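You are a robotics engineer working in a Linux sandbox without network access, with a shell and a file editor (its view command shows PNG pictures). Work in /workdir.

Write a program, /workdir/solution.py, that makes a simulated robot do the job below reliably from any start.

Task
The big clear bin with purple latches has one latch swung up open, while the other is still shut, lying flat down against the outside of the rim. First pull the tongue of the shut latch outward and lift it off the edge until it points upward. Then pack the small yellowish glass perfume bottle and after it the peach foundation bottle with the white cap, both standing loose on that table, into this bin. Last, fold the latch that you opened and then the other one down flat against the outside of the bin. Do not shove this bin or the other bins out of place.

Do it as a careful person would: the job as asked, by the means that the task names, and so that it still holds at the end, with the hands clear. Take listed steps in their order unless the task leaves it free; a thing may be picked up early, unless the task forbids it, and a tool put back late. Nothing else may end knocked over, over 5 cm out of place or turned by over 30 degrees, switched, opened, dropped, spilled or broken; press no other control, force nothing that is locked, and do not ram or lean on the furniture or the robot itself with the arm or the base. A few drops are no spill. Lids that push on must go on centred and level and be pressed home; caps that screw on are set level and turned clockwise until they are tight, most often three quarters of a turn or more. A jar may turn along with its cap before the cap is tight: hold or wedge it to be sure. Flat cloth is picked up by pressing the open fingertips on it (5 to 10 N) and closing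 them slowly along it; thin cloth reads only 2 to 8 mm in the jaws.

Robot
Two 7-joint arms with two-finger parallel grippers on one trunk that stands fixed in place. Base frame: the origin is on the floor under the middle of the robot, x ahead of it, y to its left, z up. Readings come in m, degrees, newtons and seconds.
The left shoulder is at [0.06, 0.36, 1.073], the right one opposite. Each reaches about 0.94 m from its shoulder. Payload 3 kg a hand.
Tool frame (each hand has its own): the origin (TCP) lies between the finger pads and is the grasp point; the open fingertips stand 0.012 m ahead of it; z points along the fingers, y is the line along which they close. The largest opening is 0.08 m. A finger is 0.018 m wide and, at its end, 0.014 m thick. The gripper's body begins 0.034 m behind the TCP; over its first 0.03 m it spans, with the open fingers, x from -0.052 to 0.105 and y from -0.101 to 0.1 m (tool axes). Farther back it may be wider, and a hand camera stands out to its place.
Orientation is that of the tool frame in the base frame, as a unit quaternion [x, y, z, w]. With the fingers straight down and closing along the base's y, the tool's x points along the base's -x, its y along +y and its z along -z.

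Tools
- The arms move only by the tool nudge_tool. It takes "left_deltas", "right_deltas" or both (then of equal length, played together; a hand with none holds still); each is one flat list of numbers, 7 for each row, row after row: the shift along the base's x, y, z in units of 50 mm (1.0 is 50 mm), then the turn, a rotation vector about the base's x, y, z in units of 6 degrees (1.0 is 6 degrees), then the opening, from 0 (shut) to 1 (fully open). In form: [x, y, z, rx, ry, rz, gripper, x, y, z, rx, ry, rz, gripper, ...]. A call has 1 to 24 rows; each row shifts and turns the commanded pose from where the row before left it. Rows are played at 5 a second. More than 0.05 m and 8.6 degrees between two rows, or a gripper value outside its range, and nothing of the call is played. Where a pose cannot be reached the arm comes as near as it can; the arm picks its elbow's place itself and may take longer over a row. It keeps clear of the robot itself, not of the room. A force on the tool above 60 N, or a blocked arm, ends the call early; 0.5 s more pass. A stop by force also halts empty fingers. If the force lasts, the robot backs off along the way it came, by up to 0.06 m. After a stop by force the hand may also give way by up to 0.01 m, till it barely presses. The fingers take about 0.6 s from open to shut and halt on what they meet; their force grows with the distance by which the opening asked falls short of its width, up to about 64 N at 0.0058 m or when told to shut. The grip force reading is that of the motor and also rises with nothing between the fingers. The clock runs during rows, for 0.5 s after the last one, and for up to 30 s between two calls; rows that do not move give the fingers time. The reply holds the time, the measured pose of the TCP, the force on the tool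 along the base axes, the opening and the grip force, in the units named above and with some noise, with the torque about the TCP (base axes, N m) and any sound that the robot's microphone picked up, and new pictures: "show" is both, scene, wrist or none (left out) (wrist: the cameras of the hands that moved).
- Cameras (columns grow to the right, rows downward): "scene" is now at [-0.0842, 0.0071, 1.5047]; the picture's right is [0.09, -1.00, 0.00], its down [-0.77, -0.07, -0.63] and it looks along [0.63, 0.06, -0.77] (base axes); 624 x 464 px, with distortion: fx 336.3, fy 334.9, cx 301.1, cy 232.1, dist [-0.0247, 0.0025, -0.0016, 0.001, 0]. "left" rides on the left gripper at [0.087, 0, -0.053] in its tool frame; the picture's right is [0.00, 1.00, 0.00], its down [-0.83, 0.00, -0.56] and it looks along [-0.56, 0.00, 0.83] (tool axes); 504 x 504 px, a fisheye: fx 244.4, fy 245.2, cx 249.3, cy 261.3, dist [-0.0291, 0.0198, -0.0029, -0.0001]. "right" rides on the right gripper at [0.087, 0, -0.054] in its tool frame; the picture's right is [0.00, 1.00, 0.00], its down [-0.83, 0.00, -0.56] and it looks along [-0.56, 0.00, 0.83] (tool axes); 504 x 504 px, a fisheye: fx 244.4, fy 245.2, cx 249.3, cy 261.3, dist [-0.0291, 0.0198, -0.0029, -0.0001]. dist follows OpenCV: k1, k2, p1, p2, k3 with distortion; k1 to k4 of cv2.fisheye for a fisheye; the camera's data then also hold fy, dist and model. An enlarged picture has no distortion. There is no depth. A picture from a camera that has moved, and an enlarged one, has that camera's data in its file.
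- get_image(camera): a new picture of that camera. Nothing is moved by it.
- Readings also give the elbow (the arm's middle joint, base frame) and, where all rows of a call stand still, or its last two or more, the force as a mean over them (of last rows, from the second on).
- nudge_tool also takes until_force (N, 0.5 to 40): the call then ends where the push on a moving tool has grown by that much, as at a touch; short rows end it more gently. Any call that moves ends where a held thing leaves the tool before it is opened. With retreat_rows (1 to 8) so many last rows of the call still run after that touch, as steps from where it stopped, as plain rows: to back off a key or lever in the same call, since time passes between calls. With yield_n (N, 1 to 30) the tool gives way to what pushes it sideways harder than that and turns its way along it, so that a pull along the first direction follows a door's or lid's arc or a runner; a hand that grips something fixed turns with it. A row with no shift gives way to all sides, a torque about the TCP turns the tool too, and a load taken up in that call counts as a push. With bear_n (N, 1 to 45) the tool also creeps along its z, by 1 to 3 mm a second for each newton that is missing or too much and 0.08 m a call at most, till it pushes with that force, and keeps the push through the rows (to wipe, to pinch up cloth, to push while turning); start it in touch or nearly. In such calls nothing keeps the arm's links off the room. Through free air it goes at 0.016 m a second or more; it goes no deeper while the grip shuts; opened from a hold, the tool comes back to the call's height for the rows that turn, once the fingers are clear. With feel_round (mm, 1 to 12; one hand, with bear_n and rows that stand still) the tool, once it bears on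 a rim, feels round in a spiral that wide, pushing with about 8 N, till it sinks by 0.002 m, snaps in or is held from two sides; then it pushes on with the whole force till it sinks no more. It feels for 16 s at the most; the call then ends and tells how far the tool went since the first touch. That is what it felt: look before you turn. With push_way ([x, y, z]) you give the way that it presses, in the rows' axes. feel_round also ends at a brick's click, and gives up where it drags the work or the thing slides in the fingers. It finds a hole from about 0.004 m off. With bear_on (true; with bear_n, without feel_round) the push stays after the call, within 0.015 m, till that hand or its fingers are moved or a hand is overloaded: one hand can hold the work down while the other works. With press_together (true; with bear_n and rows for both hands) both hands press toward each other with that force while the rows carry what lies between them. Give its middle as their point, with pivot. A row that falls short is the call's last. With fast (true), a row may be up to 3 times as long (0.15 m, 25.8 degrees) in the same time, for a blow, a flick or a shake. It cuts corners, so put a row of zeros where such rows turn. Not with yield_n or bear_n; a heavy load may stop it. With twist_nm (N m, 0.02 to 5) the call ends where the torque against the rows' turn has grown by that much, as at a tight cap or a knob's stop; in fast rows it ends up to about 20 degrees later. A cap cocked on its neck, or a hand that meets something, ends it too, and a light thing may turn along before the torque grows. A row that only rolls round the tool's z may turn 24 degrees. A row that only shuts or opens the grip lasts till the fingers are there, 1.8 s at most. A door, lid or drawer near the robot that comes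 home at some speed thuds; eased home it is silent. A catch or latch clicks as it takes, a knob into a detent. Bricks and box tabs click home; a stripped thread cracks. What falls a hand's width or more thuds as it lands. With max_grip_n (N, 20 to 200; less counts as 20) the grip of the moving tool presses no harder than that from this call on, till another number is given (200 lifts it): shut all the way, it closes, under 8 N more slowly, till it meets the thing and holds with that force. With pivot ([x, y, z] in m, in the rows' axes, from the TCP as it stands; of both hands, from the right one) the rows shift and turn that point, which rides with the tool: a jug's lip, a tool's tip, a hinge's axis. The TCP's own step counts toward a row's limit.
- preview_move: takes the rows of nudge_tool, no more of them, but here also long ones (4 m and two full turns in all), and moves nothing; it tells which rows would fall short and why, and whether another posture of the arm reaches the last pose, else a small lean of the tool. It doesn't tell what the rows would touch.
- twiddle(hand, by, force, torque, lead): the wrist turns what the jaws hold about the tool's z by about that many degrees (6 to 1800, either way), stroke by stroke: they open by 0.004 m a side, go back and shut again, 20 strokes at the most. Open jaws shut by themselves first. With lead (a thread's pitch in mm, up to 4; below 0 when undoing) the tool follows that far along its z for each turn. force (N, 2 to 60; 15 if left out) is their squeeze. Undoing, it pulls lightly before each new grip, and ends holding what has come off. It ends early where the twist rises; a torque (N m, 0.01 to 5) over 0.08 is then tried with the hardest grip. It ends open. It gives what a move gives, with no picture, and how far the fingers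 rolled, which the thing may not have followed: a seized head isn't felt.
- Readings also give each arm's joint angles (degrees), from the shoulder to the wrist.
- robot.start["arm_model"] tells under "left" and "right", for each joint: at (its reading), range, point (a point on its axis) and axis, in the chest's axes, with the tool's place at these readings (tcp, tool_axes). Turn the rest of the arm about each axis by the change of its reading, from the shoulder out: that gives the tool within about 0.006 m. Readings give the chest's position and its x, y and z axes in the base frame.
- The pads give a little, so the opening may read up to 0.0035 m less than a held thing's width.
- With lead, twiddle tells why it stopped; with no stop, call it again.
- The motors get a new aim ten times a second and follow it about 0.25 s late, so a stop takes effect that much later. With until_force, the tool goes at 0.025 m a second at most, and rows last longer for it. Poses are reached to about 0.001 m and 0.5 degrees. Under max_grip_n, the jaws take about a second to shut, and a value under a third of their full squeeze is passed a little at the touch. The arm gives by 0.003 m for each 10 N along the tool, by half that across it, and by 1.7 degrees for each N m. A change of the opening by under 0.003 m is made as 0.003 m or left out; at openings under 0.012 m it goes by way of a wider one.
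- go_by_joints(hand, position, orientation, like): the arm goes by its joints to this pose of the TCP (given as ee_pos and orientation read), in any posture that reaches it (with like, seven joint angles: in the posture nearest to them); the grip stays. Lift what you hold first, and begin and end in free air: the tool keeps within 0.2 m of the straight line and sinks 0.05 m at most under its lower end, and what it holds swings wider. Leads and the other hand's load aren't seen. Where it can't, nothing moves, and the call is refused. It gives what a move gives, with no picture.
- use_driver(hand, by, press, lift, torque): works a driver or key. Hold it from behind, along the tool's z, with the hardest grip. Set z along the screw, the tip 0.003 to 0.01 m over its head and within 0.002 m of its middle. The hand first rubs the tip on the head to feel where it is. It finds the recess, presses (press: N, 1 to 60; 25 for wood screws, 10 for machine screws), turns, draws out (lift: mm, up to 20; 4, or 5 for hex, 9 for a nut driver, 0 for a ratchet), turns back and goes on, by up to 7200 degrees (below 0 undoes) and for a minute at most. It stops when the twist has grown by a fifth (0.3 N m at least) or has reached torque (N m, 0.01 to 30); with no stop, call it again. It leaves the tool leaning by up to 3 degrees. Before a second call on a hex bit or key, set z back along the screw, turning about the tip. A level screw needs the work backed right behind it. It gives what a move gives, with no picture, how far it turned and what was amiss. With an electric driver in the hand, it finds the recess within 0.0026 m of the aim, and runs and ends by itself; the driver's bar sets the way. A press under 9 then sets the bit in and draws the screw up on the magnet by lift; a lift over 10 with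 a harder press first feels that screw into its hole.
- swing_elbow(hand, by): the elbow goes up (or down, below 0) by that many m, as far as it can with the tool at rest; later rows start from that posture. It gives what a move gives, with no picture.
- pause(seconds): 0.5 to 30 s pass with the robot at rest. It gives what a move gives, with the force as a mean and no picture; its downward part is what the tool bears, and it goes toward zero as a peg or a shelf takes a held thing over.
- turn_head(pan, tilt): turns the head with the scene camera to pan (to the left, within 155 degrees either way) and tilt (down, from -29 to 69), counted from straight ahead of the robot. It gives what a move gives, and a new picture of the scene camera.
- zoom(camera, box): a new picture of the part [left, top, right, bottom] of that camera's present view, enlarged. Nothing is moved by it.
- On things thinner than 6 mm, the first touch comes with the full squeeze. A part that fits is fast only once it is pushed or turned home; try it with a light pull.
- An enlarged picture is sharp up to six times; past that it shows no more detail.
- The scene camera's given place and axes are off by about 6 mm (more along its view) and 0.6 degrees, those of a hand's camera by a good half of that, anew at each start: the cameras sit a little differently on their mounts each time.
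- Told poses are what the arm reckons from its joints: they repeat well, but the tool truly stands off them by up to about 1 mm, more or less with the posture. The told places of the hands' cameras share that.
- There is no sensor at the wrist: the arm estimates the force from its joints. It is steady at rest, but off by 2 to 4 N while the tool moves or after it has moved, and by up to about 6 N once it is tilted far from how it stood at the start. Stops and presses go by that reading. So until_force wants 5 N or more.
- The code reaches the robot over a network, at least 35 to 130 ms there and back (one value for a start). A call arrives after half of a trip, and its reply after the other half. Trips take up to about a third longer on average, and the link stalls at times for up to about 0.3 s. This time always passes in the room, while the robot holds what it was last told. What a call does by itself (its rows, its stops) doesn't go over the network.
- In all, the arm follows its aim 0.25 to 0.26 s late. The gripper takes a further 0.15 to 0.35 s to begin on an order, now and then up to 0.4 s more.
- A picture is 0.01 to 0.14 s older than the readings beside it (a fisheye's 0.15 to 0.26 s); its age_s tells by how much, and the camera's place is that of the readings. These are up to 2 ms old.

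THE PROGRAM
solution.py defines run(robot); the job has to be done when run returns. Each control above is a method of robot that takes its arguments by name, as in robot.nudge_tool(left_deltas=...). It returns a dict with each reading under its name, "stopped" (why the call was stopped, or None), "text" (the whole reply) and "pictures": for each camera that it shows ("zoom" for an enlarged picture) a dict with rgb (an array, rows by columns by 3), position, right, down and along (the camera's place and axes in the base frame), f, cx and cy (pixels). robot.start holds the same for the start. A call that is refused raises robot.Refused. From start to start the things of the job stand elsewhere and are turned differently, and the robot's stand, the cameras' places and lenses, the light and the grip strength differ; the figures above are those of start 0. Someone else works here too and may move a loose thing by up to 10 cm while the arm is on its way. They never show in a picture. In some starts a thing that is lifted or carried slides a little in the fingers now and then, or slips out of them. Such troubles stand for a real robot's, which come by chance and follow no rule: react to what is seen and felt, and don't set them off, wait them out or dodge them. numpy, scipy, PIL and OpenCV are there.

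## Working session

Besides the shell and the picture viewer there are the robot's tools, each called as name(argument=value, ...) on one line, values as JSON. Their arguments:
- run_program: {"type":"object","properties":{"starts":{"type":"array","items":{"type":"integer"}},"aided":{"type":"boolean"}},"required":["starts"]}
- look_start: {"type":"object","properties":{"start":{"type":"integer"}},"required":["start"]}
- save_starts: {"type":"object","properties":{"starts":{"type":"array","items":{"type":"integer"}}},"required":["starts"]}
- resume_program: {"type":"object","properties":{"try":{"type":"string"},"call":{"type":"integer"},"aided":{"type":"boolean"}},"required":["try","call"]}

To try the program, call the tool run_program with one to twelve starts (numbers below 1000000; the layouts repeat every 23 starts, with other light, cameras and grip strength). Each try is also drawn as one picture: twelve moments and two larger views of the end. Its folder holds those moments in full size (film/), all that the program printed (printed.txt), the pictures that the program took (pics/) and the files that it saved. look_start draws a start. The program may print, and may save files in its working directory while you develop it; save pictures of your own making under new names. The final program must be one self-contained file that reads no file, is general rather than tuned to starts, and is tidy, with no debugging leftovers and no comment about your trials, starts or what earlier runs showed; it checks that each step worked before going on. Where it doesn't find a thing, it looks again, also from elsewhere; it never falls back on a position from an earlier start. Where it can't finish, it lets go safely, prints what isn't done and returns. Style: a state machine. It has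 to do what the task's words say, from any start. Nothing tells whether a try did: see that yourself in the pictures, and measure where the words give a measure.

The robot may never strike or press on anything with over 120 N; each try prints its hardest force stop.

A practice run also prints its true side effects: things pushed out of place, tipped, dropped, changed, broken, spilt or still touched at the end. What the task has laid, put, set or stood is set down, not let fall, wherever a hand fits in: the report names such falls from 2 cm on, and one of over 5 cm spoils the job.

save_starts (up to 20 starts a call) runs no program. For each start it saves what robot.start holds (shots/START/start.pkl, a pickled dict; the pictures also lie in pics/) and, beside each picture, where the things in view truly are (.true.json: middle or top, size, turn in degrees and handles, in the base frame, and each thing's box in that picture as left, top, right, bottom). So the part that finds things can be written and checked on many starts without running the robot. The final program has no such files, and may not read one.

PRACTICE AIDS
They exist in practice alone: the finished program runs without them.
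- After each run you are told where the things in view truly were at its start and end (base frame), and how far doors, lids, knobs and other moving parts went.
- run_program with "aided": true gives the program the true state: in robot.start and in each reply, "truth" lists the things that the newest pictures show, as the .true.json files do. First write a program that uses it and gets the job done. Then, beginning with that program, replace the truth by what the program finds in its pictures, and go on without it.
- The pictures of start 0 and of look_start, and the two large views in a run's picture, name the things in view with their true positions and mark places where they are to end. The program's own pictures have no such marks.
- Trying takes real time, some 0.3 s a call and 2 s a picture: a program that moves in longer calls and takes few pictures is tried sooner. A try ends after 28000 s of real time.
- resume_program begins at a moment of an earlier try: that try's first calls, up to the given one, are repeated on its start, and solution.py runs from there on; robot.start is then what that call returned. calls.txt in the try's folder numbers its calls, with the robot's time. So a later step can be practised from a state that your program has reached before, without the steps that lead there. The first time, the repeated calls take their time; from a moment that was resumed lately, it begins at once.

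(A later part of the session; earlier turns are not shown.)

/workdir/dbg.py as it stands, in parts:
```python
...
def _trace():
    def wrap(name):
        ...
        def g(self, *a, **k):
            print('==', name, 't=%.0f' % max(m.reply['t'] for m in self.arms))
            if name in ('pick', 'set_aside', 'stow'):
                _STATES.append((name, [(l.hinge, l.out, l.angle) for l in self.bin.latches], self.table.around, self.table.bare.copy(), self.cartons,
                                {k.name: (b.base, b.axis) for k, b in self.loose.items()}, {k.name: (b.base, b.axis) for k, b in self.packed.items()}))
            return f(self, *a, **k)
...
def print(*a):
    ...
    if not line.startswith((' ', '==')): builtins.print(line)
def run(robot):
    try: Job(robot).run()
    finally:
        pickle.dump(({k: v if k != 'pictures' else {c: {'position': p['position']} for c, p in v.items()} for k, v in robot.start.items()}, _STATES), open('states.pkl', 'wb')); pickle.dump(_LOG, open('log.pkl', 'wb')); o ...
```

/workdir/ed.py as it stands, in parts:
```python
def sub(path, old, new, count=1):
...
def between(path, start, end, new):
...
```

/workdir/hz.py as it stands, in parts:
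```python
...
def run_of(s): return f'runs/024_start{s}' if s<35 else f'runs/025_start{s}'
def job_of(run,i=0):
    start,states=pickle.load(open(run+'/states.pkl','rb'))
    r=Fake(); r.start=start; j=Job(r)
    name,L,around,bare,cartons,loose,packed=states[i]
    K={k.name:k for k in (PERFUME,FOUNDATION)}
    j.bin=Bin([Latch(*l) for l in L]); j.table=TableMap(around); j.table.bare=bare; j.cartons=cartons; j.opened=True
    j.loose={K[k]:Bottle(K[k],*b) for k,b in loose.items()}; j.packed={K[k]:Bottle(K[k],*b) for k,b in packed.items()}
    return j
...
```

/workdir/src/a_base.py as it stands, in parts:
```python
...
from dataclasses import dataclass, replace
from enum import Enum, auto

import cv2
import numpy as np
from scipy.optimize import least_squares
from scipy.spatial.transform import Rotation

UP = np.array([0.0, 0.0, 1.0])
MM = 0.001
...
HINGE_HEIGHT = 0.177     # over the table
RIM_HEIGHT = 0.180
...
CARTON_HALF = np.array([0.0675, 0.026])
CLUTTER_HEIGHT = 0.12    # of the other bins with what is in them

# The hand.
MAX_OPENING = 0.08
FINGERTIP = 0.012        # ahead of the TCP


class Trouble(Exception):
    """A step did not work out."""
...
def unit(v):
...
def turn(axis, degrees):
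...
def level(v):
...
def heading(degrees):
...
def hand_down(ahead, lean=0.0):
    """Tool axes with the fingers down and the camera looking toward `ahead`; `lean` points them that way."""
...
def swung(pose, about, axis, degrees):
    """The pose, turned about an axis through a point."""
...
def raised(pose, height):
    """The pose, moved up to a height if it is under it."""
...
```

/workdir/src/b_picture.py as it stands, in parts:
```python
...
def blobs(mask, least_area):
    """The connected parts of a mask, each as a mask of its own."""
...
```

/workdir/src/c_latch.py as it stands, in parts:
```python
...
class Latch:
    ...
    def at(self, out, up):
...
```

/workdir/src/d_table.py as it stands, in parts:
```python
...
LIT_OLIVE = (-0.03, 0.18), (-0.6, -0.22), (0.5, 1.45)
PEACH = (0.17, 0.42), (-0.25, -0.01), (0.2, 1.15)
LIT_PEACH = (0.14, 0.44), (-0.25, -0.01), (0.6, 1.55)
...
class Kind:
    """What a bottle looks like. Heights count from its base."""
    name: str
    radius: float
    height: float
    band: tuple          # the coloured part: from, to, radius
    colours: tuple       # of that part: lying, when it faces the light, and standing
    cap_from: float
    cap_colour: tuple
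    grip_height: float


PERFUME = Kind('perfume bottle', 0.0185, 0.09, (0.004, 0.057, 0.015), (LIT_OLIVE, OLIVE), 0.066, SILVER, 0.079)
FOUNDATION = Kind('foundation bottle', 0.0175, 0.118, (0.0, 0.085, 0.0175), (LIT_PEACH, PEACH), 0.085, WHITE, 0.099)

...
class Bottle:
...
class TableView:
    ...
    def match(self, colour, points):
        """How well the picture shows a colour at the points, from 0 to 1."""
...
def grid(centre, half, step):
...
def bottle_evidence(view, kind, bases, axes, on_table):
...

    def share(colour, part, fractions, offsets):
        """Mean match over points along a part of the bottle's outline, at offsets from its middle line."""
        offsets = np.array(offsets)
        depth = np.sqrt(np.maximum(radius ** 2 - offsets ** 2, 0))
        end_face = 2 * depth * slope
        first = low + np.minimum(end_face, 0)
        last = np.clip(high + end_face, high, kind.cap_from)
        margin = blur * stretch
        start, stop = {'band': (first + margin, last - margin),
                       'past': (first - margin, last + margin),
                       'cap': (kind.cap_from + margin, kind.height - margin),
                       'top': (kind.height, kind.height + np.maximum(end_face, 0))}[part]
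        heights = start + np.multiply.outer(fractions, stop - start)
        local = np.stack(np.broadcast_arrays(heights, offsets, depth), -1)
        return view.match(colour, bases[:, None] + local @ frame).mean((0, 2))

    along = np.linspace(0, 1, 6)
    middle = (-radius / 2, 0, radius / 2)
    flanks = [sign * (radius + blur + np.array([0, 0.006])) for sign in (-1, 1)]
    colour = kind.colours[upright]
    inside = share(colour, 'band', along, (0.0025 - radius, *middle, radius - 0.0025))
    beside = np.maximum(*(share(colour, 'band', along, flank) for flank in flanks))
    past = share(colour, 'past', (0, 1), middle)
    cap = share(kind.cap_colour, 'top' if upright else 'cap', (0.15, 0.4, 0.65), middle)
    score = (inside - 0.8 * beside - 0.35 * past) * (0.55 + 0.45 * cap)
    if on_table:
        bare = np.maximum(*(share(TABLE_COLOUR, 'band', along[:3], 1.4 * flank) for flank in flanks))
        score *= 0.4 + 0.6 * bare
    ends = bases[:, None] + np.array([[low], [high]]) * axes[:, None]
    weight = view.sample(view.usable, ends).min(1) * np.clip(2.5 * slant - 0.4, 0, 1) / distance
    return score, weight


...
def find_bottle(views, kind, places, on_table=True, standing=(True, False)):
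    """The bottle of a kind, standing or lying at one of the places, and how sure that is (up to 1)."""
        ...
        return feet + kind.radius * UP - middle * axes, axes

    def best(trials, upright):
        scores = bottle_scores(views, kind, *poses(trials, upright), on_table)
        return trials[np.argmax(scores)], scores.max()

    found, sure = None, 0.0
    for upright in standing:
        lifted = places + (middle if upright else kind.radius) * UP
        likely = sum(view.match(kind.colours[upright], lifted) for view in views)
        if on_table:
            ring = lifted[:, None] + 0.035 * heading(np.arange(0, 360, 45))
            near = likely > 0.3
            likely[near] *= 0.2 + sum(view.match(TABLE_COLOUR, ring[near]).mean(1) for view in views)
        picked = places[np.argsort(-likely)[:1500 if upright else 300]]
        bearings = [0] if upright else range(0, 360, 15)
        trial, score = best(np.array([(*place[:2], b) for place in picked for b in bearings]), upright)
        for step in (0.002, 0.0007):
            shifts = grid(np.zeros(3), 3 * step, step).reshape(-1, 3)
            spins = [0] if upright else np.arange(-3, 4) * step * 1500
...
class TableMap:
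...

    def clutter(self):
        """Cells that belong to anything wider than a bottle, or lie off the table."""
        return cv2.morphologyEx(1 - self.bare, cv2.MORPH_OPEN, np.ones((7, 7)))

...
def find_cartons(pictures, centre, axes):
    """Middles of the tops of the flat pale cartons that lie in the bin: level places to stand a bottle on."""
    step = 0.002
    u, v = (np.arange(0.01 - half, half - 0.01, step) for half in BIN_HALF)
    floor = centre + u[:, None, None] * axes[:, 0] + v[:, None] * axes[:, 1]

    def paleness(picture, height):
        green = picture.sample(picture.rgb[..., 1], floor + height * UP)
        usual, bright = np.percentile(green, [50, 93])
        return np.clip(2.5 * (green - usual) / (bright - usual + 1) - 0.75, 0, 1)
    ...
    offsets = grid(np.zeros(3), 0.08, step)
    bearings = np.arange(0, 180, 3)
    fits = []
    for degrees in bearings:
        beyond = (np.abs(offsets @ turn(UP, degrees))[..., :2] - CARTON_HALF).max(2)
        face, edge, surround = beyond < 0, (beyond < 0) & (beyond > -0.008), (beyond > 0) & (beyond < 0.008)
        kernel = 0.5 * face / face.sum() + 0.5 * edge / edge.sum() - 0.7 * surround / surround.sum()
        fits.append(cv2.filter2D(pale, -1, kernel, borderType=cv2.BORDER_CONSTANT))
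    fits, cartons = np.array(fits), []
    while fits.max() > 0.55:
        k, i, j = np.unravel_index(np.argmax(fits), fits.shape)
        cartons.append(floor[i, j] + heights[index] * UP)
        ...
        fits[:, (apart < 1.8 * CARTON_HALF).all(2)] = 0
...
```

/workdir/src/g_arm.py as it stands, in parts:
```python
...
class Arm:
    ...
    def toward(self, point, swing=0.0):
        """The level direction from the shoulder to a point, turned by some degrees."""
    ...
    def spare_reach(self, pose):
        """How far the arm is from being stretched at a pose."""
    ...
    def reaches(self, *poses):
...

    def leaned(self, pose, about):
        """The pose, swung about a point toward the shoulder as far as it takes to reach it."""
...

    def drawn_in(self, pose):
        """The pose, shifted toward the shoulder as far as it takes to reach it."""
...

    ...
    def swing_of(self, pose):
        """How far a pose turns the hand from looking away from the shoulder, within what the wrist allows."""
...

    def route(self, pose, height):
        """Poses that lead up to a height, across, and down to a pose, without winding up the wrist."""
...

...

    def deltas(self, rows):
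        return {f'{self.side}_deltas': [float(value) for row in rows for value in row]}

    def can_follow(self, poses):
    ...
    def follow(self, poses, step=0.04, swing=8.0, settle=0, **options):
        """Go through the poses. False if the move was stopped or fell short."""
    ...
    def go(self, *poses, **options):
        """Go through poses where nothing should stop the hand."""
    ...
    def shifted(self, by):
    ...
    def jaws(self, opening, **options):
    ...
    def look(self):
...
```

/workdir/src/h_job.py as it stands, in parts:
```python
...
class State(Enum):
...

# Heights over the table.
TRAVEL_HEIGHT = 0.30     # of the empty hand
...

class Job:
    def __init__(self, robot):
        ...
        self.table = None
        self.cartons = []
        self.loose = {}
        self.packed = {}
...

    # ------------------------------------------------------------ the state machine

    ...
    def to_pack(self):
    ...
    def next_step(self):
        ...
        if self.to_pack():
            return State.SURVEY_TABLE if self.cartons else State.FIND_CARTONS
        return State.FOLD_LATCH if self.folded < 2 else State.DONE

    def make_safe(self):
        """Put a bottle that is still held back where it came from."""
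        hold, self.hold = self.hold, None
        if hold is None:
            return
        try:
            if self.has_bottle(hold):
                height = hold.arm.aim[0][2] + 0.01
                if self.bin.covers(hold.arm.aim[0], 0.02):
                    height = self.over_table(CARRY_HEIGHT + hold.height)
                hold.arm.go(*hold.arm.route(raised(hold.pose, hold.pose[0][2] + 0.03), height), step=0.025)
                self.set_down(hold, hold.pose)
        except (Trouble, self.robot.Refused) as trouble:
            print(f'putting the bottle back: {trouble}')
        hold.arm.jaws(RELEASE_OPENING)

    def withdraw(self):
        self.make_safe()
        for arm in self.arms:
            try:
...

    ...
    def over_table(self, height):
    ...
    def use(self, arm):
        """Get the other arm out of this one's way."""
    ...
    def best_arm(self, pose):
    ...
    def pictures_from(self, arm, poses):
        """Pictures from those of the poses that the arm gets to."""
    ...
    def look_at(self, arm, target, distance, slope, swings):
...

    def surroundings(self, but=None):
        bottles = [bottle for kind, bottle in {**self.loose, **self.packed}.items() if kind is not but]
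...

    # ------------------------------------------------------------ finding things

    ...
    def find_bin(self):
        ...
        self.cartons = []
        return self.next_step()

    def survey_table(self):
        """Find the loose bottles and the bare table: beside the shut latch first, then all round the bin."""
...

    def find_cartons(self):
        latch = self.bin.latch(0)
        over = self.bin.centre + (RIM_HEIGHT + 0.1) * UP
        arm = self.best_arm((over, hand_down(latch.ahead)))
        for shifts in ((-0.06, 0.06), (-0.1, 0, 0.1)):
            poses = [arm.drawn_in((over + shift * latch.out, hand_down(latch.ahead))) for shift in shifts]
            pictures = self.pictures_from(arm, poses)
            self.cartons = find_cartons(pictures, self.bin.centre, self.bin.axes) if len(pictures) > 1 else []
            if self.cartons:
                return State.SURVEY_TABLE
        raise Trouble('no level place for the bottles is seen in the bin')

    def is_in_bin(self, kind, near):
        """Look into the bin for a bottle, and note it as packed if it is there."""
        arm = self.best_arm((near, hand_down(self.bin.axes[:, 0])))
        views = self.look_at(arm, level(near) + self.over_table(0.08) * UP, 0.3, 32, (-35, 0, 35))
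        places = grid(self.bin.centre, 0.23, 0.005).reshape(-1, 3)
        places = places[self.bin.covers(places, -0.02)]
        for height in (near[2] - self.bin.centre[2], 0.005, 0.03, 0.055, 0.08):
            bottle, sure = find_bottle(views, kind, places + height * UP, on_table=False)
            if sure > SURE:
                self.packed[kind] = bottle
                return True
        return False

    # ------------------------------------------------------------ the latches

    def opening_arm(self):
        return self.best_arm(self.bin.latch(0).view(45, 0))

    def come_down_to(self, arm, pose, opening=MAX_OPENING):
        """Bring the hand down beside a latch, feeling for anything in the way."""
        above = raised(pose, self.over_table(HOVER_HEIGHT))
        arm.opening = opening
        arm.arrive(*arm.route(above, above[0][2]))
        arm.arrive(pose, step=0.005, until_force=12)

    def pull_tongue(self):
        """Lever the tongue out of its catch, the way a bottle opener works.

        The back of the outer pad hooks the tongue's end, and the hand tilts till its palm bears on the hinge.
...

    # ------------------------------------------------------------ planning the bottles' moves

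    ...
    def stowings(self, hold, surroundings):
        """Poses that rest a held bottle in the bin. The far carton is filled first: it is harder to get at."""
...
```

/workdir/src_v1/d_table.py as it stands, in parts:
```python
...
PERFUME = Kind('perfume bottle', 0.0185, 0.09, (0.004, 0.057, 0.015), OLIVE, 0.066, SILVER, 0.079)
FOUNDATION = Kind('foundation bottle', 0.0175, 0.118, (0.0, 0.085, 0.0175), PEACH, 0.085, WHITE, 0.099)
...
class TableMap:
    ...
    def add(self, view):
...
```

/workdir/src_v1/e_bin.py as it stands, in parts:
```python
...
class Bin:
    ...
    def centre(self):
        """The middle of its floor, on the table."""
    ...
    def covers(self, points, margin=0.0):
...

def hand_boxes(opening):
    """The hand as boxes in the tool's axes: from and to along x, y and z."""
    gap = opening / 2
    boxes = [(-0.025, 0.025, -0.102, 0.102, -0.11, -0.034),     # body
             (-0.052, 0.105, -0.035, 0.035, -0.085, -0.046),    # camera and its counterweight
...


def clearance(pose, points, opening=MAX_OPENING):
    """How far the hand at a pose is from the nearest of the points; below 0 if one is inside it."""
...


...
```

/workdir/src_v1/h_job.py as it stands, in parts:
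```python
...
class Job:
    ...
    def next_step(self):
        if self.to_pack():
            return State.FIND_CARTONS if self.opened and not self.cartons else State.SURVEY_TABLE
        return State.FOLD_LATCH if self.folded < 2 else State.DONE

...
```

View /workdir/v/a.png

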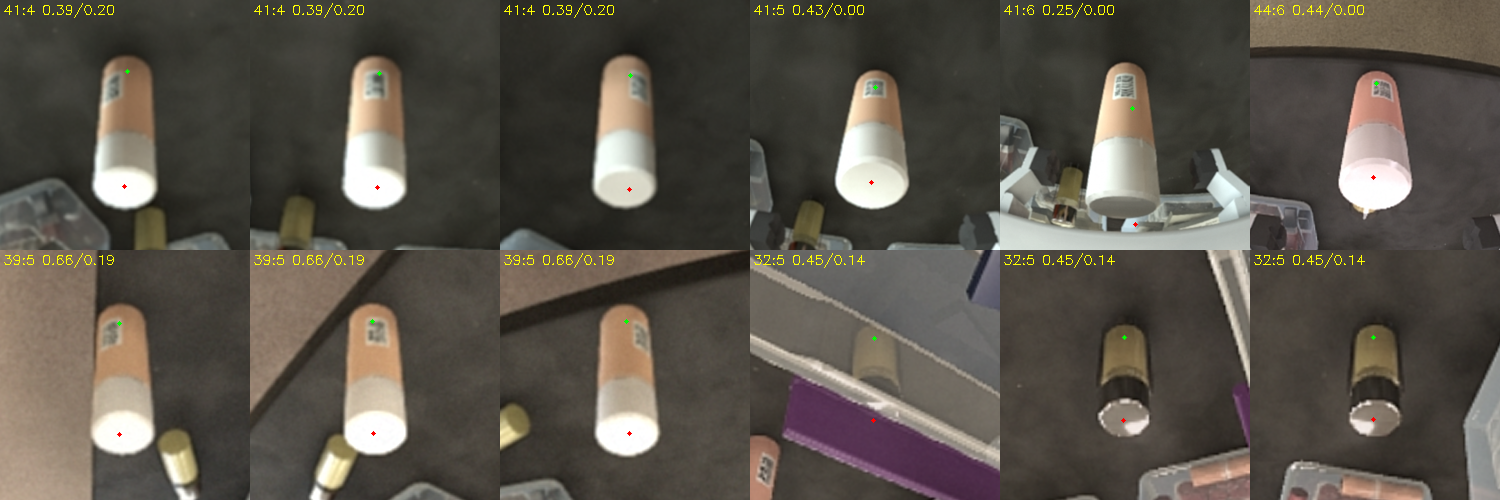

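```bash
cd /workdir && cp -r src src_v2 && python - <<'E'
from ed import *
# ---- base
sub('a','from enum import Enum, auto\n','from enum import Enum, auto\nfrom itertools import islice, product\n')
sub('a','from scipy.spatial.transform','from scipy.spatial.distance import cdist\nfrom scipy.spatial.transform')
open('src/a_base.py','a').write('''

def lifted(pose, by):
    return pose[0] + by * UP, pose[1]


def spin_between(first, last):
    """The rotation vector, in degrees, from one pose to another."""
    return Rotation.from_matrix(last[1] @ first[1].T).as_rotvec(degrees=True)


def poses_between(first, last, count):
    spin = spin_between(first, last)
    return [(first[0] + share * (last[0] - first[0]),
             Rotation.from_rotvec(share * spin, degrees=True).as_matrix() @ first[1])
            for share in np.linspace(0, 1, count)]
''')
# ---- table
sub('d','(0.2, 1.15)','(0.2, 1.3)')
sub('d',"    grip_height: float\n","    grips: tuple         # where to hold it: safely, and at a pinch\n")
sub('d',"SILVER, 0.079)","SILVER, (0.065, 0.085))")
sub('d',"WHITE, 0.099)","WHITE, (0.097, 0.112))")
between('d','    def share(colour, part','    score = (inside','''    def share(colour, part, fractions, offsets):
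        """Mean match over points along a part of the bottle's outline, at offsets from its middle line."""
        fractions, offsets = np.reshape(fractions, (-1, 1, 1)), np.array(offsets)
        depth = np.sqrt(np.maximum(radius ** 2 - offsets ** 2, 0))
        first = low + np.minimum(2 * depth * slope, 0)
        last = np.clip(high + 2 * depth * slope, high, kind.cap_from)
        margin = blur * stretch
        start, stop = {'band': (first + margin, last - margin),
                       'past': (first - margin, last + margin),
                       'cap': (kind.cap_from, kind.height),
                       'top': (kind.height, kind.height)}[part]
        if part == 'top':
            depth = depth * (1 - 2 * fractions)
        local = np.stack(np.broadcast_arrays(start + fractions * (stop - start), offsets, depth), -1)
        return view.match(colour, bases[:, None] + local @ frame).mean((0, 2))

    along = np.linspace(0, 1, 6)
    middle = (-radius / 2, 0, radius / 2)
    flanks = [sign * (radius + blur + np.array([0, 0.006])) for sign in (-1, 1)]
    colour = kind.colours[upright]
    inside = share(colour, 'band', along, (0.0025 - radius, *middle, radius - 0.0025))
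    beside = np.maximum(*(share(colour, 'band', along, flank) for flank in flanks))
    past = share(colour, 'past', (0, 1), middle)
    cap = share(kind.cap_colour, 'top' if upright else 'cap', (0.2, 0.5, 0.8), middle)
''')
sub('d','''        lifted = places + (middle if upright else kind.radius) * UP
        likely = sum(view.match(kind.colours[upright], lifted) for view in views)
        if on_table:
            ring = lifted[:, None]''','''        middles = places + (middle if upright else kind.radius) * UP
        likely = sum(view.match(kind.colours[upright], middles) for view in views)
        if on_table:
            ring = middles[:, None]''')
between('d','    def clutter(self)','def find_cartons','''    def at(self, layer, points):
        """Values of a layer of this map under the points (..., 3)."""
        index = np.round((points - self.cells[0, 0])[..., :2] / self.CELL).astype(int).clip(0, len(layer) - 1)
        return layer[index[..., 0], index[..., 1]]

    def clutter(self):
        """Cells that belong to anything wider than a bottle, or lie off the table."""
        wide = cv2.morphologyEx(1 - self.bare, cv2.MORPH_OPEN, np.ones((7, 7)))
        return 1 - max(blobs(wide == 0, 100), key=np.sum, default=wide == 0).astype(np.uint8)

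    def room(self):
        """For each cell, how far the bare table extends around it; below 0, how far off the bare table is."""
        clutter = self.clutter()
        inside, outside = (cv2.distanceTransform(mask, cv2.DIST_L2, 5) for mask in (1 - clutter, clutter))
        return (inside - outside) * self.CELL

    def obstacles(self):
        """Points in the bins that border on the bare table, which are wider at the top.

        What has no table between itself and the robot is not a bin, but the air before the table's edge.
        """
        room = self.room()
        inward = -unit(level(self.cells))
        air = ~np.any([self.at(room, self.cells + far * inward) > 0 for far in np.arange(0, 0.3, 0.02)], axis=0)
        apart = cv2.distanceTransform(((room > 0) | air).astype(np.uint8), cv2.DIST_L2, 5) * self.CELL
        return np.vstack([self.cells[(apart <= share * CLUTTER_FLARE) & (room > -0.07)] + share * CLUTTER_HEIGHT * UP
                          for share in np.linspace(0.2, 1, 5)])


''')
sub('d','''"""Middles of the tops of the flat pale cartons that lie in the bin: level places to stand a bottle on."""''','''"""Level places to stand a bottle on, the best first: the tops of the flat pale cartons in the bin.

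    The far carton comes first, being harder to get at. Of a carton's ends, only that toward the wall counts:
    the other may overhang what the carton lies on.
    """''')
between('d','    fits, cartons = np.array(fits), []',None,'''    fits, middles, ends = np.array(fits), [], []
    while fits.max() > 0.55:
        k, i, j = np.unravel_index(np.argmax(fits), fits.shape)
        middle, carton_axes = floor[i, j] + heights[index] * UP, axes @ turn(UP, bearings[k])
        middles.append(middle)
        ends.append(middle + 0.04 * carton_axes[:, 0] * np.sign((middle - centre) @ carton_axes[:, 0]))
        fits[:, (np.abs((floor - middle) @ carton_axes[:, :2]) < 1.8 * CARTON_HALF).all(2)] = 0
    ahead = axes[:, 0] * np.sign(axes[:, 0] @ centre)
    return sorted(middles, key=lambda spot: -spot @ ahead) + ends
''')
sub('a',"CLUTTER_HEIGHT = 0.12    # of the other bins with what is in them\n","CLUTTER_HEIGHT = 0.13    # of the other bins with what is in them\nCLUTTER_FLARE = 0.025    # how far their rims stand out over their feet\n")
sub('a',"MAX_OPENING = 0.08\n","MAX_OPENING = 0.08\nBOTTLE_OPENING = 0.06    # around a bottle\n")
# ---- bin
between('e','def hand_boxes','    boxes = [(-0.025','''def hand_boxes():
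    """The hand, opened for a bottle, as boxes in the tool's axes: from and to along x, y and z."""
    gap = BOTTLE_OPENING / 2
''')
between('e','def clearance',None,'''def clearance(pose, points):
    """How far the hand at a pose is from the nearest of the points; below 0 if one is inside it."""
    place, axes = pose
    local, boxes = (points - place) @ axes, hand_boxes()
    local = local[((local > boxes.min((0, 2)) - 0.03) & (local < boxes.max((0, 2)) + 0.03)).all(1)]
    beyond = np.abs(local[:, None] - boxes.mean(2)) - np.ptp(boxes, axis=2) / 2
    distances = np.linalg.norm(np.maximum(beyond, 0), axis=2) + np.minimum(beyond.max(2), 0)
    return distances.min(initial=0.03)
''')
# ---- arm
between('g','    def leaned','    def drawn_in','''    def leaned(self, pose, about, most=40):
        """The pose, swung about a point toward the shoulder as far as it takes to reach it."""
        axis = np.cross(pose[1][:, 2], about - self.shoulder)
        poses = [swung(pose, about, axis, degrees) for degrees in range(0, most + 1, 5)]
        return next((pose for pose in poses if self.spare_reach(pose) > 0.025), poses[-1])

''')
between('g','    def route','    def deltas','''    def route(self, pose, height, start=None):
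        """Poses that lead up to a height, across, and down to a pose, without winding up the wrist."""
        ends = raised(start or self.aim, height), raised(pose, height)
        first, last = (self.drawn_in(self.leaned(end, end[0], 20)) for end in ends)
        swings = self.swing_of(first), self.swing_of(last)
        if np.ptp(swings) < 100:
            return [first, last, pose]
        midway = (first[0] + last[0]) / 2
        return [first, self.drawn_in((midway, hand_down(self.toward(midway, np.mean(swings))))), last, pose]

    def rows(self, poses, step, swing):
        rows = []
        for before, after in zip([self.aim, *poses], poses):
            shift, spin = after[0] - before[0], spin_between(before, after)
            count = int(np.ceil(max(np.linalg.norm(shift) / step, np.linalg.norm(spin) / swing, 1e-6)))
            rows += [[*shift / count / 0.05, *spin / count / 6, self.opening / MAX_OPENING]] * count
        return rows

''')
E
git mv 2>/dev/null; mv src/h_job.py src/j_job.py
cat > src/h_plan.py <<'E'


# ---------------------------------------------------------------- planning the bottles' moves

SWINGS = sorted(range(-105, 106, 15), key=abs)
APPROACH = 0.05          # the hand comes down onto a bottle, and with one, from so far over it
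SLIDE = 0.035            # how far a bottle may slide down in the fingers


@dataclass(frozen=True)
class Grip:
    """How a bottle sits in a hand, as it is when the bottle rests on something."""
    arm: Arm
    kind: Kind
    along: float         # from the bottle's base to the TCP
    lean: float
    points: int          # where the cap points: 0 up, 1 the way the camera looks, -1 back

    def pose(self, spot, way):
        height = self.kind.radius + 0.002 if self.points else self.along
        return spot + height * UP, hand_down(way, self.lean)

    def bottle(self, spot, way):
        if not self.points:
            return Bottle(self.kind, spot, UP)
        return Bottle(self.kind, spot + self.kind.radius * UP - self.along * self.points * way, self.points * way)

    def spine(self, pose):
        """Points along the bottle's axis when the hand is at a pose."""
        spot, way = np.zeros(3), heading(0)
        (place, axes), bottle = self.pose(spot, way), self.bottle(spot, way)
        heights = np.linspace(self.kind.radius, self.kind.height - self.kind.radius, 5)
        return pose[0] + (bottle.base + np.outer(heights, bottle.axis) - place) @ axes @ pose[1].T


@dataclass
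class Move:
    """Take a bottle with the hand at one pose and set it down at another."""
    grip: Grip
    grasp: tuple
    target: tuple
    result: Bottle


class Planner:
    """Works out how a loose bottle gets into the bin, one move at a time.

    A bottle goes in upright. So a lying one is stood up on the table first, after turning it if need be;
    and one that the packing hand cannot take is first set where it can.
    """

    def __init__(self, arms, big_bin, table, bin_spots, others, blocked):
        self.arms, self.bin, self.table, self.blocked = arms, big_bin, table, blocked
        self.others = np.vstack([np.empty((0, 3)), *map(bottle_obstacles, others)])
        self.bin_spots = [spot for spot in bin_spots if self.gap_to_others(spot[None])[0] > 0.028]
        self.known = np.vstack([big_bin.obstacles(), self.others])
        guessed = table.obstacles()
        self.guessed = guessed[~big_bin.covers(guessed, 0.03)]
        self.stowings, self.waysides = {}, {}

    def gap_to_others(self, spots):
        return cdist(spots[:, :2], self.others[:, :2]).min(1, initial=1.0)

    def all_grasps(self, arm, bottle):
        """Grips, each with the pose that takes it and how awkward that is. The jaws straighten a twist."""
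        kind = bottle.kind
        if bottle.standing:
            for along, twist, lean, swing in product(kind.grips, (0, -12, 12), (0, 12, 24), SWINGS):
                grip, way = Grip(arm, kind, along, lean, 0), arm.toward(bottle.base, swing)
                pose = grip.pose(bottle.base, way)
                awkward = 600 * (along - kind.grips[0]) + 0.6 * abs(twist) + 0.4 * lean + 0.03 * abs(swing)
                yield grip, swung(pose, pose[0], way, twist), awkward
            return
        for twist, points, lean, along in product((0, -25, 25), (1, -1), (-45, -20, 0, 20),
                                                  (kind.grips[0], kind.height / 2, 0.025)):
            grip, way = Grip(arm, kind, along, lean, points), turn(UP, twist) @ (points * bottle.axis)
            spot = bottle.base + along * bottle.axis - kind.radius * UP
            under_palm = kind.height - along if lean * points < 0 else along
            if abs(lean) * under_palm > 1.2 or (lean == -45 and way @ arm.toward(spot) > 0.3):
                continue
            pose = grip.pose(spot, way)
            if lean == -45 and points == 1:
                yield replace(grip, lean=45, points=0), pose, 0.3 * abs(twist)
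            else:
                yield grip, pose, 40 + 0.3 * abs(twist) + 0.1 * abs(lean) + 100 * abs(along - kind.height / 2)

    def room(self, arm, pose):
        """The hand's gaps to what is known and to what is guessed; None if it cannot come down to the pose."""
        if not arm.reaches(pose, lifted(pose, APPROACH)):
            return None
        known = clearance(pose, self.known)
        return (known, clearance(pose, self.guessed)) if known > 0.005 else None

    def is_roomy(self, arm, pose):
        return min(self.room(arm, pose) or [0]) > 0.005

    def was_blocked(self, pose):
        return any(np.linalg.norm(level(pose[0] - stop[0])) < 0.02 and pose[0][2] < stop[0][2] + 0.002
                   and np.linalg.norm(spin_between(stop, pose)) < 20 for stop in self.blocked)

    def grasps(self, bottle):
        """Grips with their poses, the best first: those with room to spare, and those that may meet a bin."""
        options = []
        for arm in self.arms:
            for grip, pose, awkward in self.all_grasps(arm, bottle):
                gaps = self.room(arm, pose)
                if gaps and not self.was_blocked(pose):
                    merit = min(gaps[0], 0.015) + 2 * min(gaps[1], 0.01) + min(arm.spare_reach(pose), 0.1) / 20
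                    options.append((awkward * MM - merit, gaps[1] > 0, (grip, pose)))
        options.sort(key=lambda option: option[0])
        return [[grasp for _, clear, grasp in options if clear == wanted] for wanted in (True, False)]

    def set_downs(self, grip, spot):
        """Poses that rest the bottle on a spot, each with the bottle as it then is; the roomiest first."""
        options = []
        for swing in SWINGS:
            way = grip.arm.toward(spot, swing)
            pose = grip.pose(spot, way)
            gap = min(self.room(grip.arm, pose) or [0])
            if gap > 0.005:
                options.append((0.03 * MM * abs(swing) - min(gap, 0.02), (pose, grip.bottle(spot, way))))
        return [option for _, option in sorted(options, key=lambda option: option[0])]

    def into_bin(self, grip):
        if grip not in self.stowings:
            firm = not grip.points and grip.along == grip.kind.grips[0] and grip.lean < 30
            options = (self.set_downs(grip, spot) for spot in self.bin_spots if firm)
            self.stowings[grip] = next(filter(None, options), [])[:3]
        return self.stowings[grip]

    def free_spots(self):
        """Places on the bare table, and how much room they have."""
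        room = self.table.room()[::2, ::2].ravel()
        spots = self.table.cells[::2, ::2].reshape(-1, 3)
        room = np.minimum(room, self.gap_to_others(spots))
        free = (room > 0.055) & ~self.bin.covers(spots, 0.05)
        return spots[free], room[free]

    def is_further(self, bottle):
        """Whether a standing bottle can go straight into the bin, or a lying one be stood up."""
        return any((self.into_bin(grip) if bottle.standing else not grip.points) and self.is_roomy(arm, pose)
                   and arm.spare_reach(lifted(pose, APPROACH)) > arm.REACH_MARGIN + 0.005
                   for arm in self.arms for grip, pose, awkward in self.all_grasps(arm, bottle)
                   if awkward < (13 if bottle.standing else 1))

    def onto_table(self, grip):
        """Set-downs on the table that bring the bottle further."""
        if grip not in self.waysides:
            spots, room = self.free_spots()
            packer = min(self.arms, key=lambda arm: np.linalg.norm(self.bin.centre - arm.shoulder))
            taker = grip.arm if grip.points else packer
            spare = [taker.spare_reach((spot + 0.15 * UP, hand_down(taker.toward(spot)))) for spot in spots]
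            spots = spots[np.argsort(-2 * np.minimum(spare, 0.035) - np.minimum(room, 0.14))]
            options = (option for spot in spots[:60] for option in self.set_downs(grip, spot)[:15 if grip.points else 1]
                       if self.is_further(option[1]))
            self.waysides[grip] = list(islice(options, 3))
        return self.waysides[grip]

    def moves(self, bottle, pack=True):
        """Moves that bring a bottle further, the best first. Without `pack` it stays on the table."""
        for grasps in self.grasps(bottle):
            for destinations in (self.into_bin, self.onto_table)[0 if pack else 1:]:
                for grip, grasp in grasps:
                    for target, result in destinations(grip):
                        yield Move(grip, grasp, target, result)

    def carry(self, grip, start, target):
        """Poses that carry a held bottle to just over its target, no higher than need be."""
        points = np.vstack([self.known, self.guessed])

        def is_clear(pose):
            spine = np.vstack([grip.spine(pose), grip.spine(lifted(pose, -SLIDE))])
            return (spine[:, 2].min() > self.bin.centre[2] + grip.kind.radius and clearance(pose, points) > 0.008
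                    and cdist(spine, points).min() > grip.kind.radius + 0.008)

        above = lifted(target, APPROACH)
        for height in self.bin.centre[2] + np.arange(0.1, 0.35, 0.02):
            way = grip.arm.route(above, height, start)
            if all(is_clear(pose) for ends in zip(way, way[1:-1]) for pose in poses_between(*ends, 20)):
                break
        return way
E
python - <<'E'
from ed import *
between('j','# Heights over the table.','class Job','''# Heights of the empty hand over the table.
TRAVEL_HEIGHT = 0.30
HOVER_HEIGHT = 0.24

SURE = 0.33              # least score at which a bottle counts as seen


''')
between('j','        self.cartons = []\n        self.loose','    # ------------------------------------------------------------ the state machine','''        self.bin_spots = []
        self.loose = {}          # bottles by kind
        self.packed = {}
        self.blocked = []        # poses at which a hand met something on its way to a bottle
        self.move = None         # of the bottle in the hand
        self.last_held = {}      # by kind: where a bottle left the fingers
        self.opened = False
        self.folded = 0
        self.troubles = Counter()

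''')
sub('j',"            return State.SURVEY_TABLE if self.cartons else State.FIND_CARTONS\n","            return State.FIND_CARTONS\n")
sub('j',"        self.cartons = []\n        return self.next_step()","        return self.next_step()")
between('j','    def make_safe','    def withdraw','''    def make_safe(self):
        """Set a bottle that is still held down on the nearest free place of the table."""
        if self.move is None:
            return
        grip = self.move.grip
        arm, planner = grip.arm, self.planner(grip.kind)
        spots = sorted(planner.free_spots()[0], key=lambda spot: np.linalg.norm(spot - arm.aim[0]))
        targets = (target for spot in spots for target, _ in planner.set_downs(grip, spot))
        target = next(targets, self.move.grasp)
        try:
            self.carry(planner.carry(grip, arm.aim, target))
            self.set_down(target)
        except (Trouble, self.robot.Refused) as trouble:
            print(f'setting the bottle down: {trouble}')
        if self.move:
            arm.follow([arm.shifted(-0.35 * UP)], step=0.005, until_force=6)
            self.let_go()

''')
between('j','    def surroundings','    # ------------------------------------------------------------ finding things','''    def planner(self, kind):
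        others = [bottle for bottle in (*self.loose.values(), *self.packed.values()) if bottle.kind is not kind]
        return Planner(self.arms, self.bin, self.table, self.bin_spots, others, self.blocked)

''')
between('j','    def survey_table','    # ------------------------------------------------------------ the latches','''    def find_cartons(self):
        """Look for level places in the bin. Those seen before still count if a bottle now hides them."""
        latch = self.bin.latch(0)
        over = self.bin.centre + (RIM_HEIGHT + 0.1) * UP
        arm = self.best_arm((over, hand_down(latch.ahead)))
        for shifts in ((-0.06, 0.06), (-0.1, 0, 0.1)):
            poses = [arm.drawn_in((over + shift * latch.out, hand_down(latch.ahead))) for shift in shifts]
            pictures = self.pictures_from(arm, poses)
            spots = find_cartons(pictures, self.bin.centre, self.bin.axes) if len(pictures) > 1 else []
            if len(spots) >= len(self.bin_spots):
                self.bin_spots = spots
            if len(self.bin_spots) > 2:
                break
        if not self.bin_spots:
            raise Trouble('no level place for the bottles is seen in the bin')
        return State.SURVEY_TABLE

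    def survey_table(self):
        """Find the loose bottles and the bare table: beside the shut latch first, then all round the bin."""
        self.loose = {}
        latch = self.bin.latch(0)
        everywhere = grid(self.table.around, 0.9, 0.005).reshape(-1, 3)
        everywhere = everywhere[cdist(everywhere, [arm.shoulder for arm in self.arms]).min(1) < 1.0]
        for out, ahead in ((0.27, 0), (0.1, -0.15), (0.5, -0.15), (0.75, 0), (-0.19, -0.3), (-0.55, 0)):
            target = latch.at(out, -HINGE_HEIGHT) + ahead * latch.ahead
            try:
                arm = self.best_arm((target + 0.2 * latch.out, hand_down(latch.ahead)))
                views = self.look_at(arm, target, 0.55, 36, (-30, 0, 30))
            except Trouble:
                continue
            for view in views:
                self.table.add(view)
            on_table = (self.table.at(self.table.room(), everywhere) > -0.08) & ~self.bin.covers(everywhere, -0.015)
            for kind in self.to_pack():
                if kind not in self.loose and on_table.any():
                    bottle, sure = find_bottle(views, kind, everywhere[on_table])
                    if sure > SURE:
                        self.loose[kind] = bottle
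            if len(self.loose) == len(self.to_pack()):
                break
        kind = self.to_pack()[0]
        if kind in self.loose:
            return State.PICK
        if not self.is_in_bin(kind):
            if kind not in self.last_held or not self.bin.covers(self.last_held[kind].base, 0.02):
                raise Trouble(f'the {kind.name} is nowhere in view')
            print(f'The {kind.name} left the fingers over the bin and is not on the table, but is not seen clearly.')
            self.packed[kind] = self.last_held[kind]
        return self.next_step()

    def is_in_bin(self, kind):
        """Look into the bin for a bottle, and note it as packed if it is there."""
        near = np.mean([self.bin.centre, *self.bin_spots], axis=0)
        arm = self.best_arm((near, hand_down(self.bin.axes[:, 0])))
        places = grid(self.bin.centre, 0.23, 0.005).reshape(-1, 3)
        places = places[self.bin.covers(places, -0.02)]
        heights = self.bin_spots[0][2] - self.bin.centre[2], 0.005, 0.035, 0.075
        for distance, slope in ((0.3, 32), (0.33, 15)):
            views = self.look_at(arm, level(near) + self.over_table(0.08) * UP, distance, slope, (-35, 0, 35))
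            bottle, sure = max((find_bottle(views, kind, places + height * UP, on_table=False) for height in heights),
                               key=lambda found: found[1])
            if sure > SURE:
                self.packed[kind] = bottle
                return True
        return False

''')
between('j',"    # ------------------------------------------------------------ planning the bottles' moves",'def run(robot)','''    # ------------------------------------------------------------ the bottles

    def pick(self):
        """Take the next bottle; or the other one, to set it aside, if it may be what is in the way."""
        kind = self.to_pack()[0]
        bottle = self.look_closely(kind)
        move = self.choose_move(bottle, pack=True)
        for other in list(self.loose.values()):
            if move is None and other.kind is not kind and np.linalg.norm(other.middle - bottle.middle) < 0.15:
                bottle = self.look_closely(other.kind)
                move = self.choose_move(bottle, pack=False)
        if move is None:
            raise Trouble(f'no hand has a way to take the {kind.name}')

        arm = self.use(move.grip.arm)
        arm.opening = BOTTLE_OPENING
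        *way, above = self.way_to(move)
        arm.go(*way)
        self.feel_down_to(arm, above, step=0.025)
        self.confirm_place(arm, bottle)
        self.feel_down_to(arm, move.grasp, step=0.005)
        arm.jaws(0, max_grip_n=35)
        self.move = move
        self.carry([arm.shifted(0.02 * UP)], step=0.008)
        return State.STOW if self.bin.covers(move.result.middle) else State.SET_ASIDE

    def look_closely(self, kind):
        near = level(self.loose[kind].middle) + self.over_table(0) * UP
        arm = self.best_arm((near + 0.2 * self.bin.latch(0).out, hand_down(self.bin.axes[:, 0])))
        for distance, slope, swings in ((0.31, 38, (-35, 0, 35)), (0.34, 25, (50, 15, -15, -50))):
            views = self.look_at(arm, near + 0.04 * UP, distance, slope, swings)
            for view in views:
                self.table.add(view)
            bottle, sure = find_bottle(views, kind, grid(near, 0.15, 0.005).reshape(-1, 3))
            if sure > SURE:
                self.loose[kind] = bottle
                return bottle
        raise Trouble(f'the {kind.name} is not where it was seen')

    def way_to(self, move):
        return move.grip.arm.route(lifted(move.grasp, APPROACH), self.over_table(HOVER_HEIGHT + 0.02))

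    def choose_move(self, bottle, pack):
        """The best move that the robot says it can make, or None."""
        planner = self.planner(bottle.kind)
        for move in islice(planner.moves(bottle, pack), 90):
            arm, way = self.use(move.grip.arm), [*self.way_to(move), move.grasp]
            if arm.can_follow(way):
                if arm.can_follow([*way, *planner.carry(move.grip, move.grasp, move.target), move.target]):
                    return move
        return None

    def feel_down_to(self, arm, pose, step):
        if not arm.follow([pose], step=step, settle=2, until_force=9):
            self.blocked.append(arm.pose)
            raise Trouble(f'the {arm.side} hand met something on its way down')

    def confirm_place(self, arm, bottle):
        view = self.table.view(arm.look())
        near = grid(level(bottle.middle) + self.over_table(0) * UP, 0.045, 0.003).reshape(-1, 3)
        seen, sure = find_bottle([view], bottle.kind, near, standing=[bottle.standing])
        if sure < 0.15 or np.linalg.norm(np.cross(seen.middle - bottle.middle, bottle.axis)) > 0.01:
            raise Trouble(f'the {bottle.kind.name} has moved')

    def check_held(self):
        """Tell by the jaws whether the bottle is still in them, once they have had the time to close."""
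        grip = self.move.grip
        arm, kind = grip.arm, grip.kind
        self.last_held[kind] = Bottle(kind, level(arm.pose[0]) + self.move.result.base[2] * UP, UP)
        if 'left the tool' in (arm.reply['stopped'] or ''):
            arm.jaws(0)
        if abs(arm.width - 2 * kind.radius) > 0.012:
            self.let_go()
            raise Trouble(f'the {kind.name} is not in the fingers')

    def carry(self, poses, step=0.025):
        arm = self.move.grip.arm
        self.check_held()
        arrived = arm.follow(poses, step=step, swing=6, settle=2)
        arm.aim, reason = arm.pose, arm.reply['stopped'] or 'out of reach'
        self.check_held()
        if not arrived:
            raise Trouble(f'the carry was stopped: {reason}')

    def set_down(self, pose):
        """Lower the held bottle till it rests, which takes two touches at one height, and let go of it."""
        arm, last = self.move.grip.arm, np.inf
        for _ in range(5):
            touched = not arm.follow([lifted(pose, -0.02)], step=0.003, until_force=5)
            self.check_held()
            if not touched:
                raise Trouble('there is nothing under the bottle')
            if last - arm.pose[0][2] < 0.002:
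                break
            last = arm.pose[0][2]
        self.let_go()

    def let_go(self):
        arm, self.move = self.move.grip.arm, None
        arm.jaws(arm.width + 0.008)
        arm.jaws(BOTTLE_OPENING)
        arm.follow([arm.drawn_in(arm.shifted(0.04 * UP))], step=0.015)

    def deliver(self):
        move = self.move
        self.carry(self.planner(move.grip.kind).carry(move.grip, move.grip.arm.aim, move.target))
        self.set_down(move.target)
        return move.result

    def set_aside(self):
        bottle = self.deliver()
        self.loose[bottle.kind] = bottle
        return State.PICK

    def stow(self):
        del self.loose[self.deliver().kind]
        return State.CHECK_PACKED

    def check_packed(self):
        return self.next_step() if self.is_in_bin(self.to_pack()[0]) else State.SURVEY_TABLE


''')
sub('dbg.py','self.cartons','self.bin_spots')
E
sed -i 's/j.cartons=cartons/j.bin_spots=sorted(cartons,key=lambda c:-c@j.bin.latch(0).ahead) if len(cartons)<3 else cartons/' hz.py
cat > t_plan.py <<'E'
from hz import *
import multiprocessing as mp
def describe(j,m,way):
    g=m.grip; tilt=np.degrees(np.arcsin(m.grasp[1][2,1])); P=j.planner(g.kind); r=P.room(g.arm,m.grasp)
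    return '%s%s a%.0f l%d r%.0f s%.0f g%.0f/%.0f h%.0f>%s'%(g.arm.side[0].upper(),'_^_'[g.points+1] if g.points else '',g.along*1000,g.lean,tilt,g.arm.swing_of(m.grasp),r[0]*1000,r[1]*1000,1000*(way[1][0][2]-j.bin.centre[2]),'bin%d'%np.argmin([np.linalg.norm(m.result.base-s) for s in j.bin_spots]) if j.bin.covers(m.result.middle) else '%.0f'%(1000*((m.result.middle-j.bin.latch(0).hinge)@j.bin.latch(0).out)))
def play(j):
    out=[]
    for _ in range(9):
        if not j.to_pack(): return True,out
        k=j.to_pack()[0]; m=j.choose_move(j.loose[k],True)
        if m is None and k is PERFUME and np.linalg.norm(j.loose[k].middle-j.loose[FOUNDATION].middle)<0.15: k=FOUNDATION; m=j.choose_move(j.loose[k],False); out.append('OTHER')
        if m is None: return False,out+['FAIL '+k.name]
        out.append(describe(j,m,j.planner(k).carry(m.grip,m.grasp,m.target)))
        if j.bin.covers(m.result.middle): j.packed[k]=m.result; del j.loose[k]
        else: j.loose[k]=m.result
    return False,out
Job.use=lambda self,arm:arm
def one(s):
    j=job_of(run_of(s),1 if s<35 and s!=28 else 0); t=time.time(); ok,out=play(j); return '%d %.1fs '%(s-23,time.time()-t)+' | '.join(out)
if __name__=='__main__':
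    with mp.Pool(2) as P: print('\n'.join(P.map(one,range(23,46))))
E
export OMP_NUM_THREADS=1 OPENBLAS_NUM_THREADS=1; time python t_plan.py
```

```text
0 0.8s R a65 l12 r0 s0 g30/30 h320>bin0 | R a97 l0 r0 s0 g17/30 h320>bin1
1 1.3s L a65 l24 r0 s105 g16/30 h300>bin0 | R a97 l0 r0 s0 g30/30 h147>111 | L a97 l0 r0 s90 g21/30 h340>bin1
2 1.0s R a65 l0 r0 s-45 g30/11 h300>bin0 | R a97 l0 r0 s0 g30/30 h340>bin1
3 1.3s L a65 l12 r-0 s0 g30/17 h320>bin0 | R a97 l0 r0 s0 g30/30 h146>113 | L a97 l0 r0 s90 g26/30 h340>bin1
4 1.1s L a65 l12 r-0 s0 g30/30 h320>bin0 | R a97 l0 r0 s-30 g30/13 h146>116 | L a97 l0 r0 s-15 g13/30 h340>bin1
5 1.5s R a65 l0 r0 s-75 g21/28 h140>130 | L a65 l0 r0 s30 g22/30 h320>bin0 | R a97 l12 r0 s0 g30/30 h146>130 | L a97 l0 r0 s0 g23/30 h340>bin1
6 1.0s L a65 l12 r-0 s0 g30/30 h320>bin0 | L a97 l0 r0 s0 g30/30 h320>bin1
7 16.8s L a65 l0 r0 s0 g30/30 h320>bin0 | FAIL foundation bottle
8 1.5s R a65 l0 r0 s0 g30/30 h120>87 | L a65 l0 r12 s105 g9/30 h320>bin0 | L a97 l0 r12 s-30 g30/30 h340>bin1
9 1.6s R a65 l12 r-0 s-60 g30/12 h220>90 | L a65 l0 r0 s105 g14/30 h320>bin0 | L a97 l0 r0 s0 g30/30 h340>bin1
10 1.1s L a65 l24 r0 s0 g14/30 h320>bin0 | R a97 l0 r0 s0 g30/30 h147>115 | L a97 l0 r0 s90 g18/30 h340>bin1
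11 1.7s R a65 l0 r0 s0 g30/23 h120>76 | L a65 l0 r0 s105 g5/30 h320>bin0 | R a97 l0 r0 s0 g30/30 h148>115 | L a97 l0 r0 s-15 g15/30 h340>bin1
12 1.8s R a65 l0 r0 s0 g30/30 h120>96 | L a65 l0 r0 s105 g14/30 h320>bin0 | R a97 l0 r0 s-30 g30/13 h147>76 | L a97 l0 r0 s105 g19/30 h340>bin1
13 1.0s L a65 l0 r0 s105 g14/30 h320>bin0 | L a97 l0 r0 s0 g30/30 h320>bin1
14 1.9s R a65 l24 r-0 s0 g30/11 h240>132 | L a65 l0 r0 s30 g23/30 h320>bin0 | R a97 l0 r0 s0 g30/30 h147>112 | L a97 l0 r0 s90 g20/30 h340>bin1
15 1.7s R a65 l0 r0 s0 g30/30 h120>88 | L a65 l0 r0 s105 g13/30 h320>bin0 | R a97 l0 r0 s0 g30/13 h147>88 | L a97 l0 r0 s105 g17/30 h340>bin1
16 1.2s R a65 l0 r0 s-15 g21/30 h120>109 | L a65 l0 r0 s90 g13/30 h320>bin0 | L a97 l0 r0 s0 g30/30 h320>bin1
17 3.3s L_ a25 l20 r0 s68 g18/30 h100>228 | R a65 l45 r-0 s192 g30/30 h107>153 | L a65 l0 r0 s0 g16/30 h320>bin0 | R a97 l0 r0 s0 g30/30 h147>112 | L a97 l0 r0 s90 g30/30 h340>bin1
18 16.8s R a85 l0 r0 s0 g30/-11 h260>151 | L a65 l0 r0 s0 g17/30 h320>bin0 | FAIL foundation bottle
19 1.5s R a65 l0 r0 s0 g30/30 h120>125 | L a65 l0 r0 s0 g15/30 h320>bin0 | R a97 l12 r0 s0 g30/30 h147>102 | L a97 l0 r0 s90 g19/30 h340>bin1
20 2.0s R a65 l12 r-0 s-90 g22/15 h240>73 | L a65 l12 r0 s105 g20/30 h320>bin0 | R a97 l0 r0 s0 g30/30 h147>73 | L a97 l0 r0 s105 g10/30 h340>bin1
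21 1.5s R a65 l0 r0 s-30 g16/14 h120>167 | L a65 l0 r0 s0 g22/30 h320>bin0 | R a97 l0 r0 s0 g30/30 h147>167 | L a97 l0 r0 s0 g30/30 h340>bin1
22 1.1s L a65 l12 r-0 s0 g16/30 h320>bin0 | R a97 l0 r0 s0 g30/24 h147>108 | L a97 l0 r0 s-15 g19/30 h320>bin1
real	0m39.852s
user	1m4.463s
sys	0m0.091s
```

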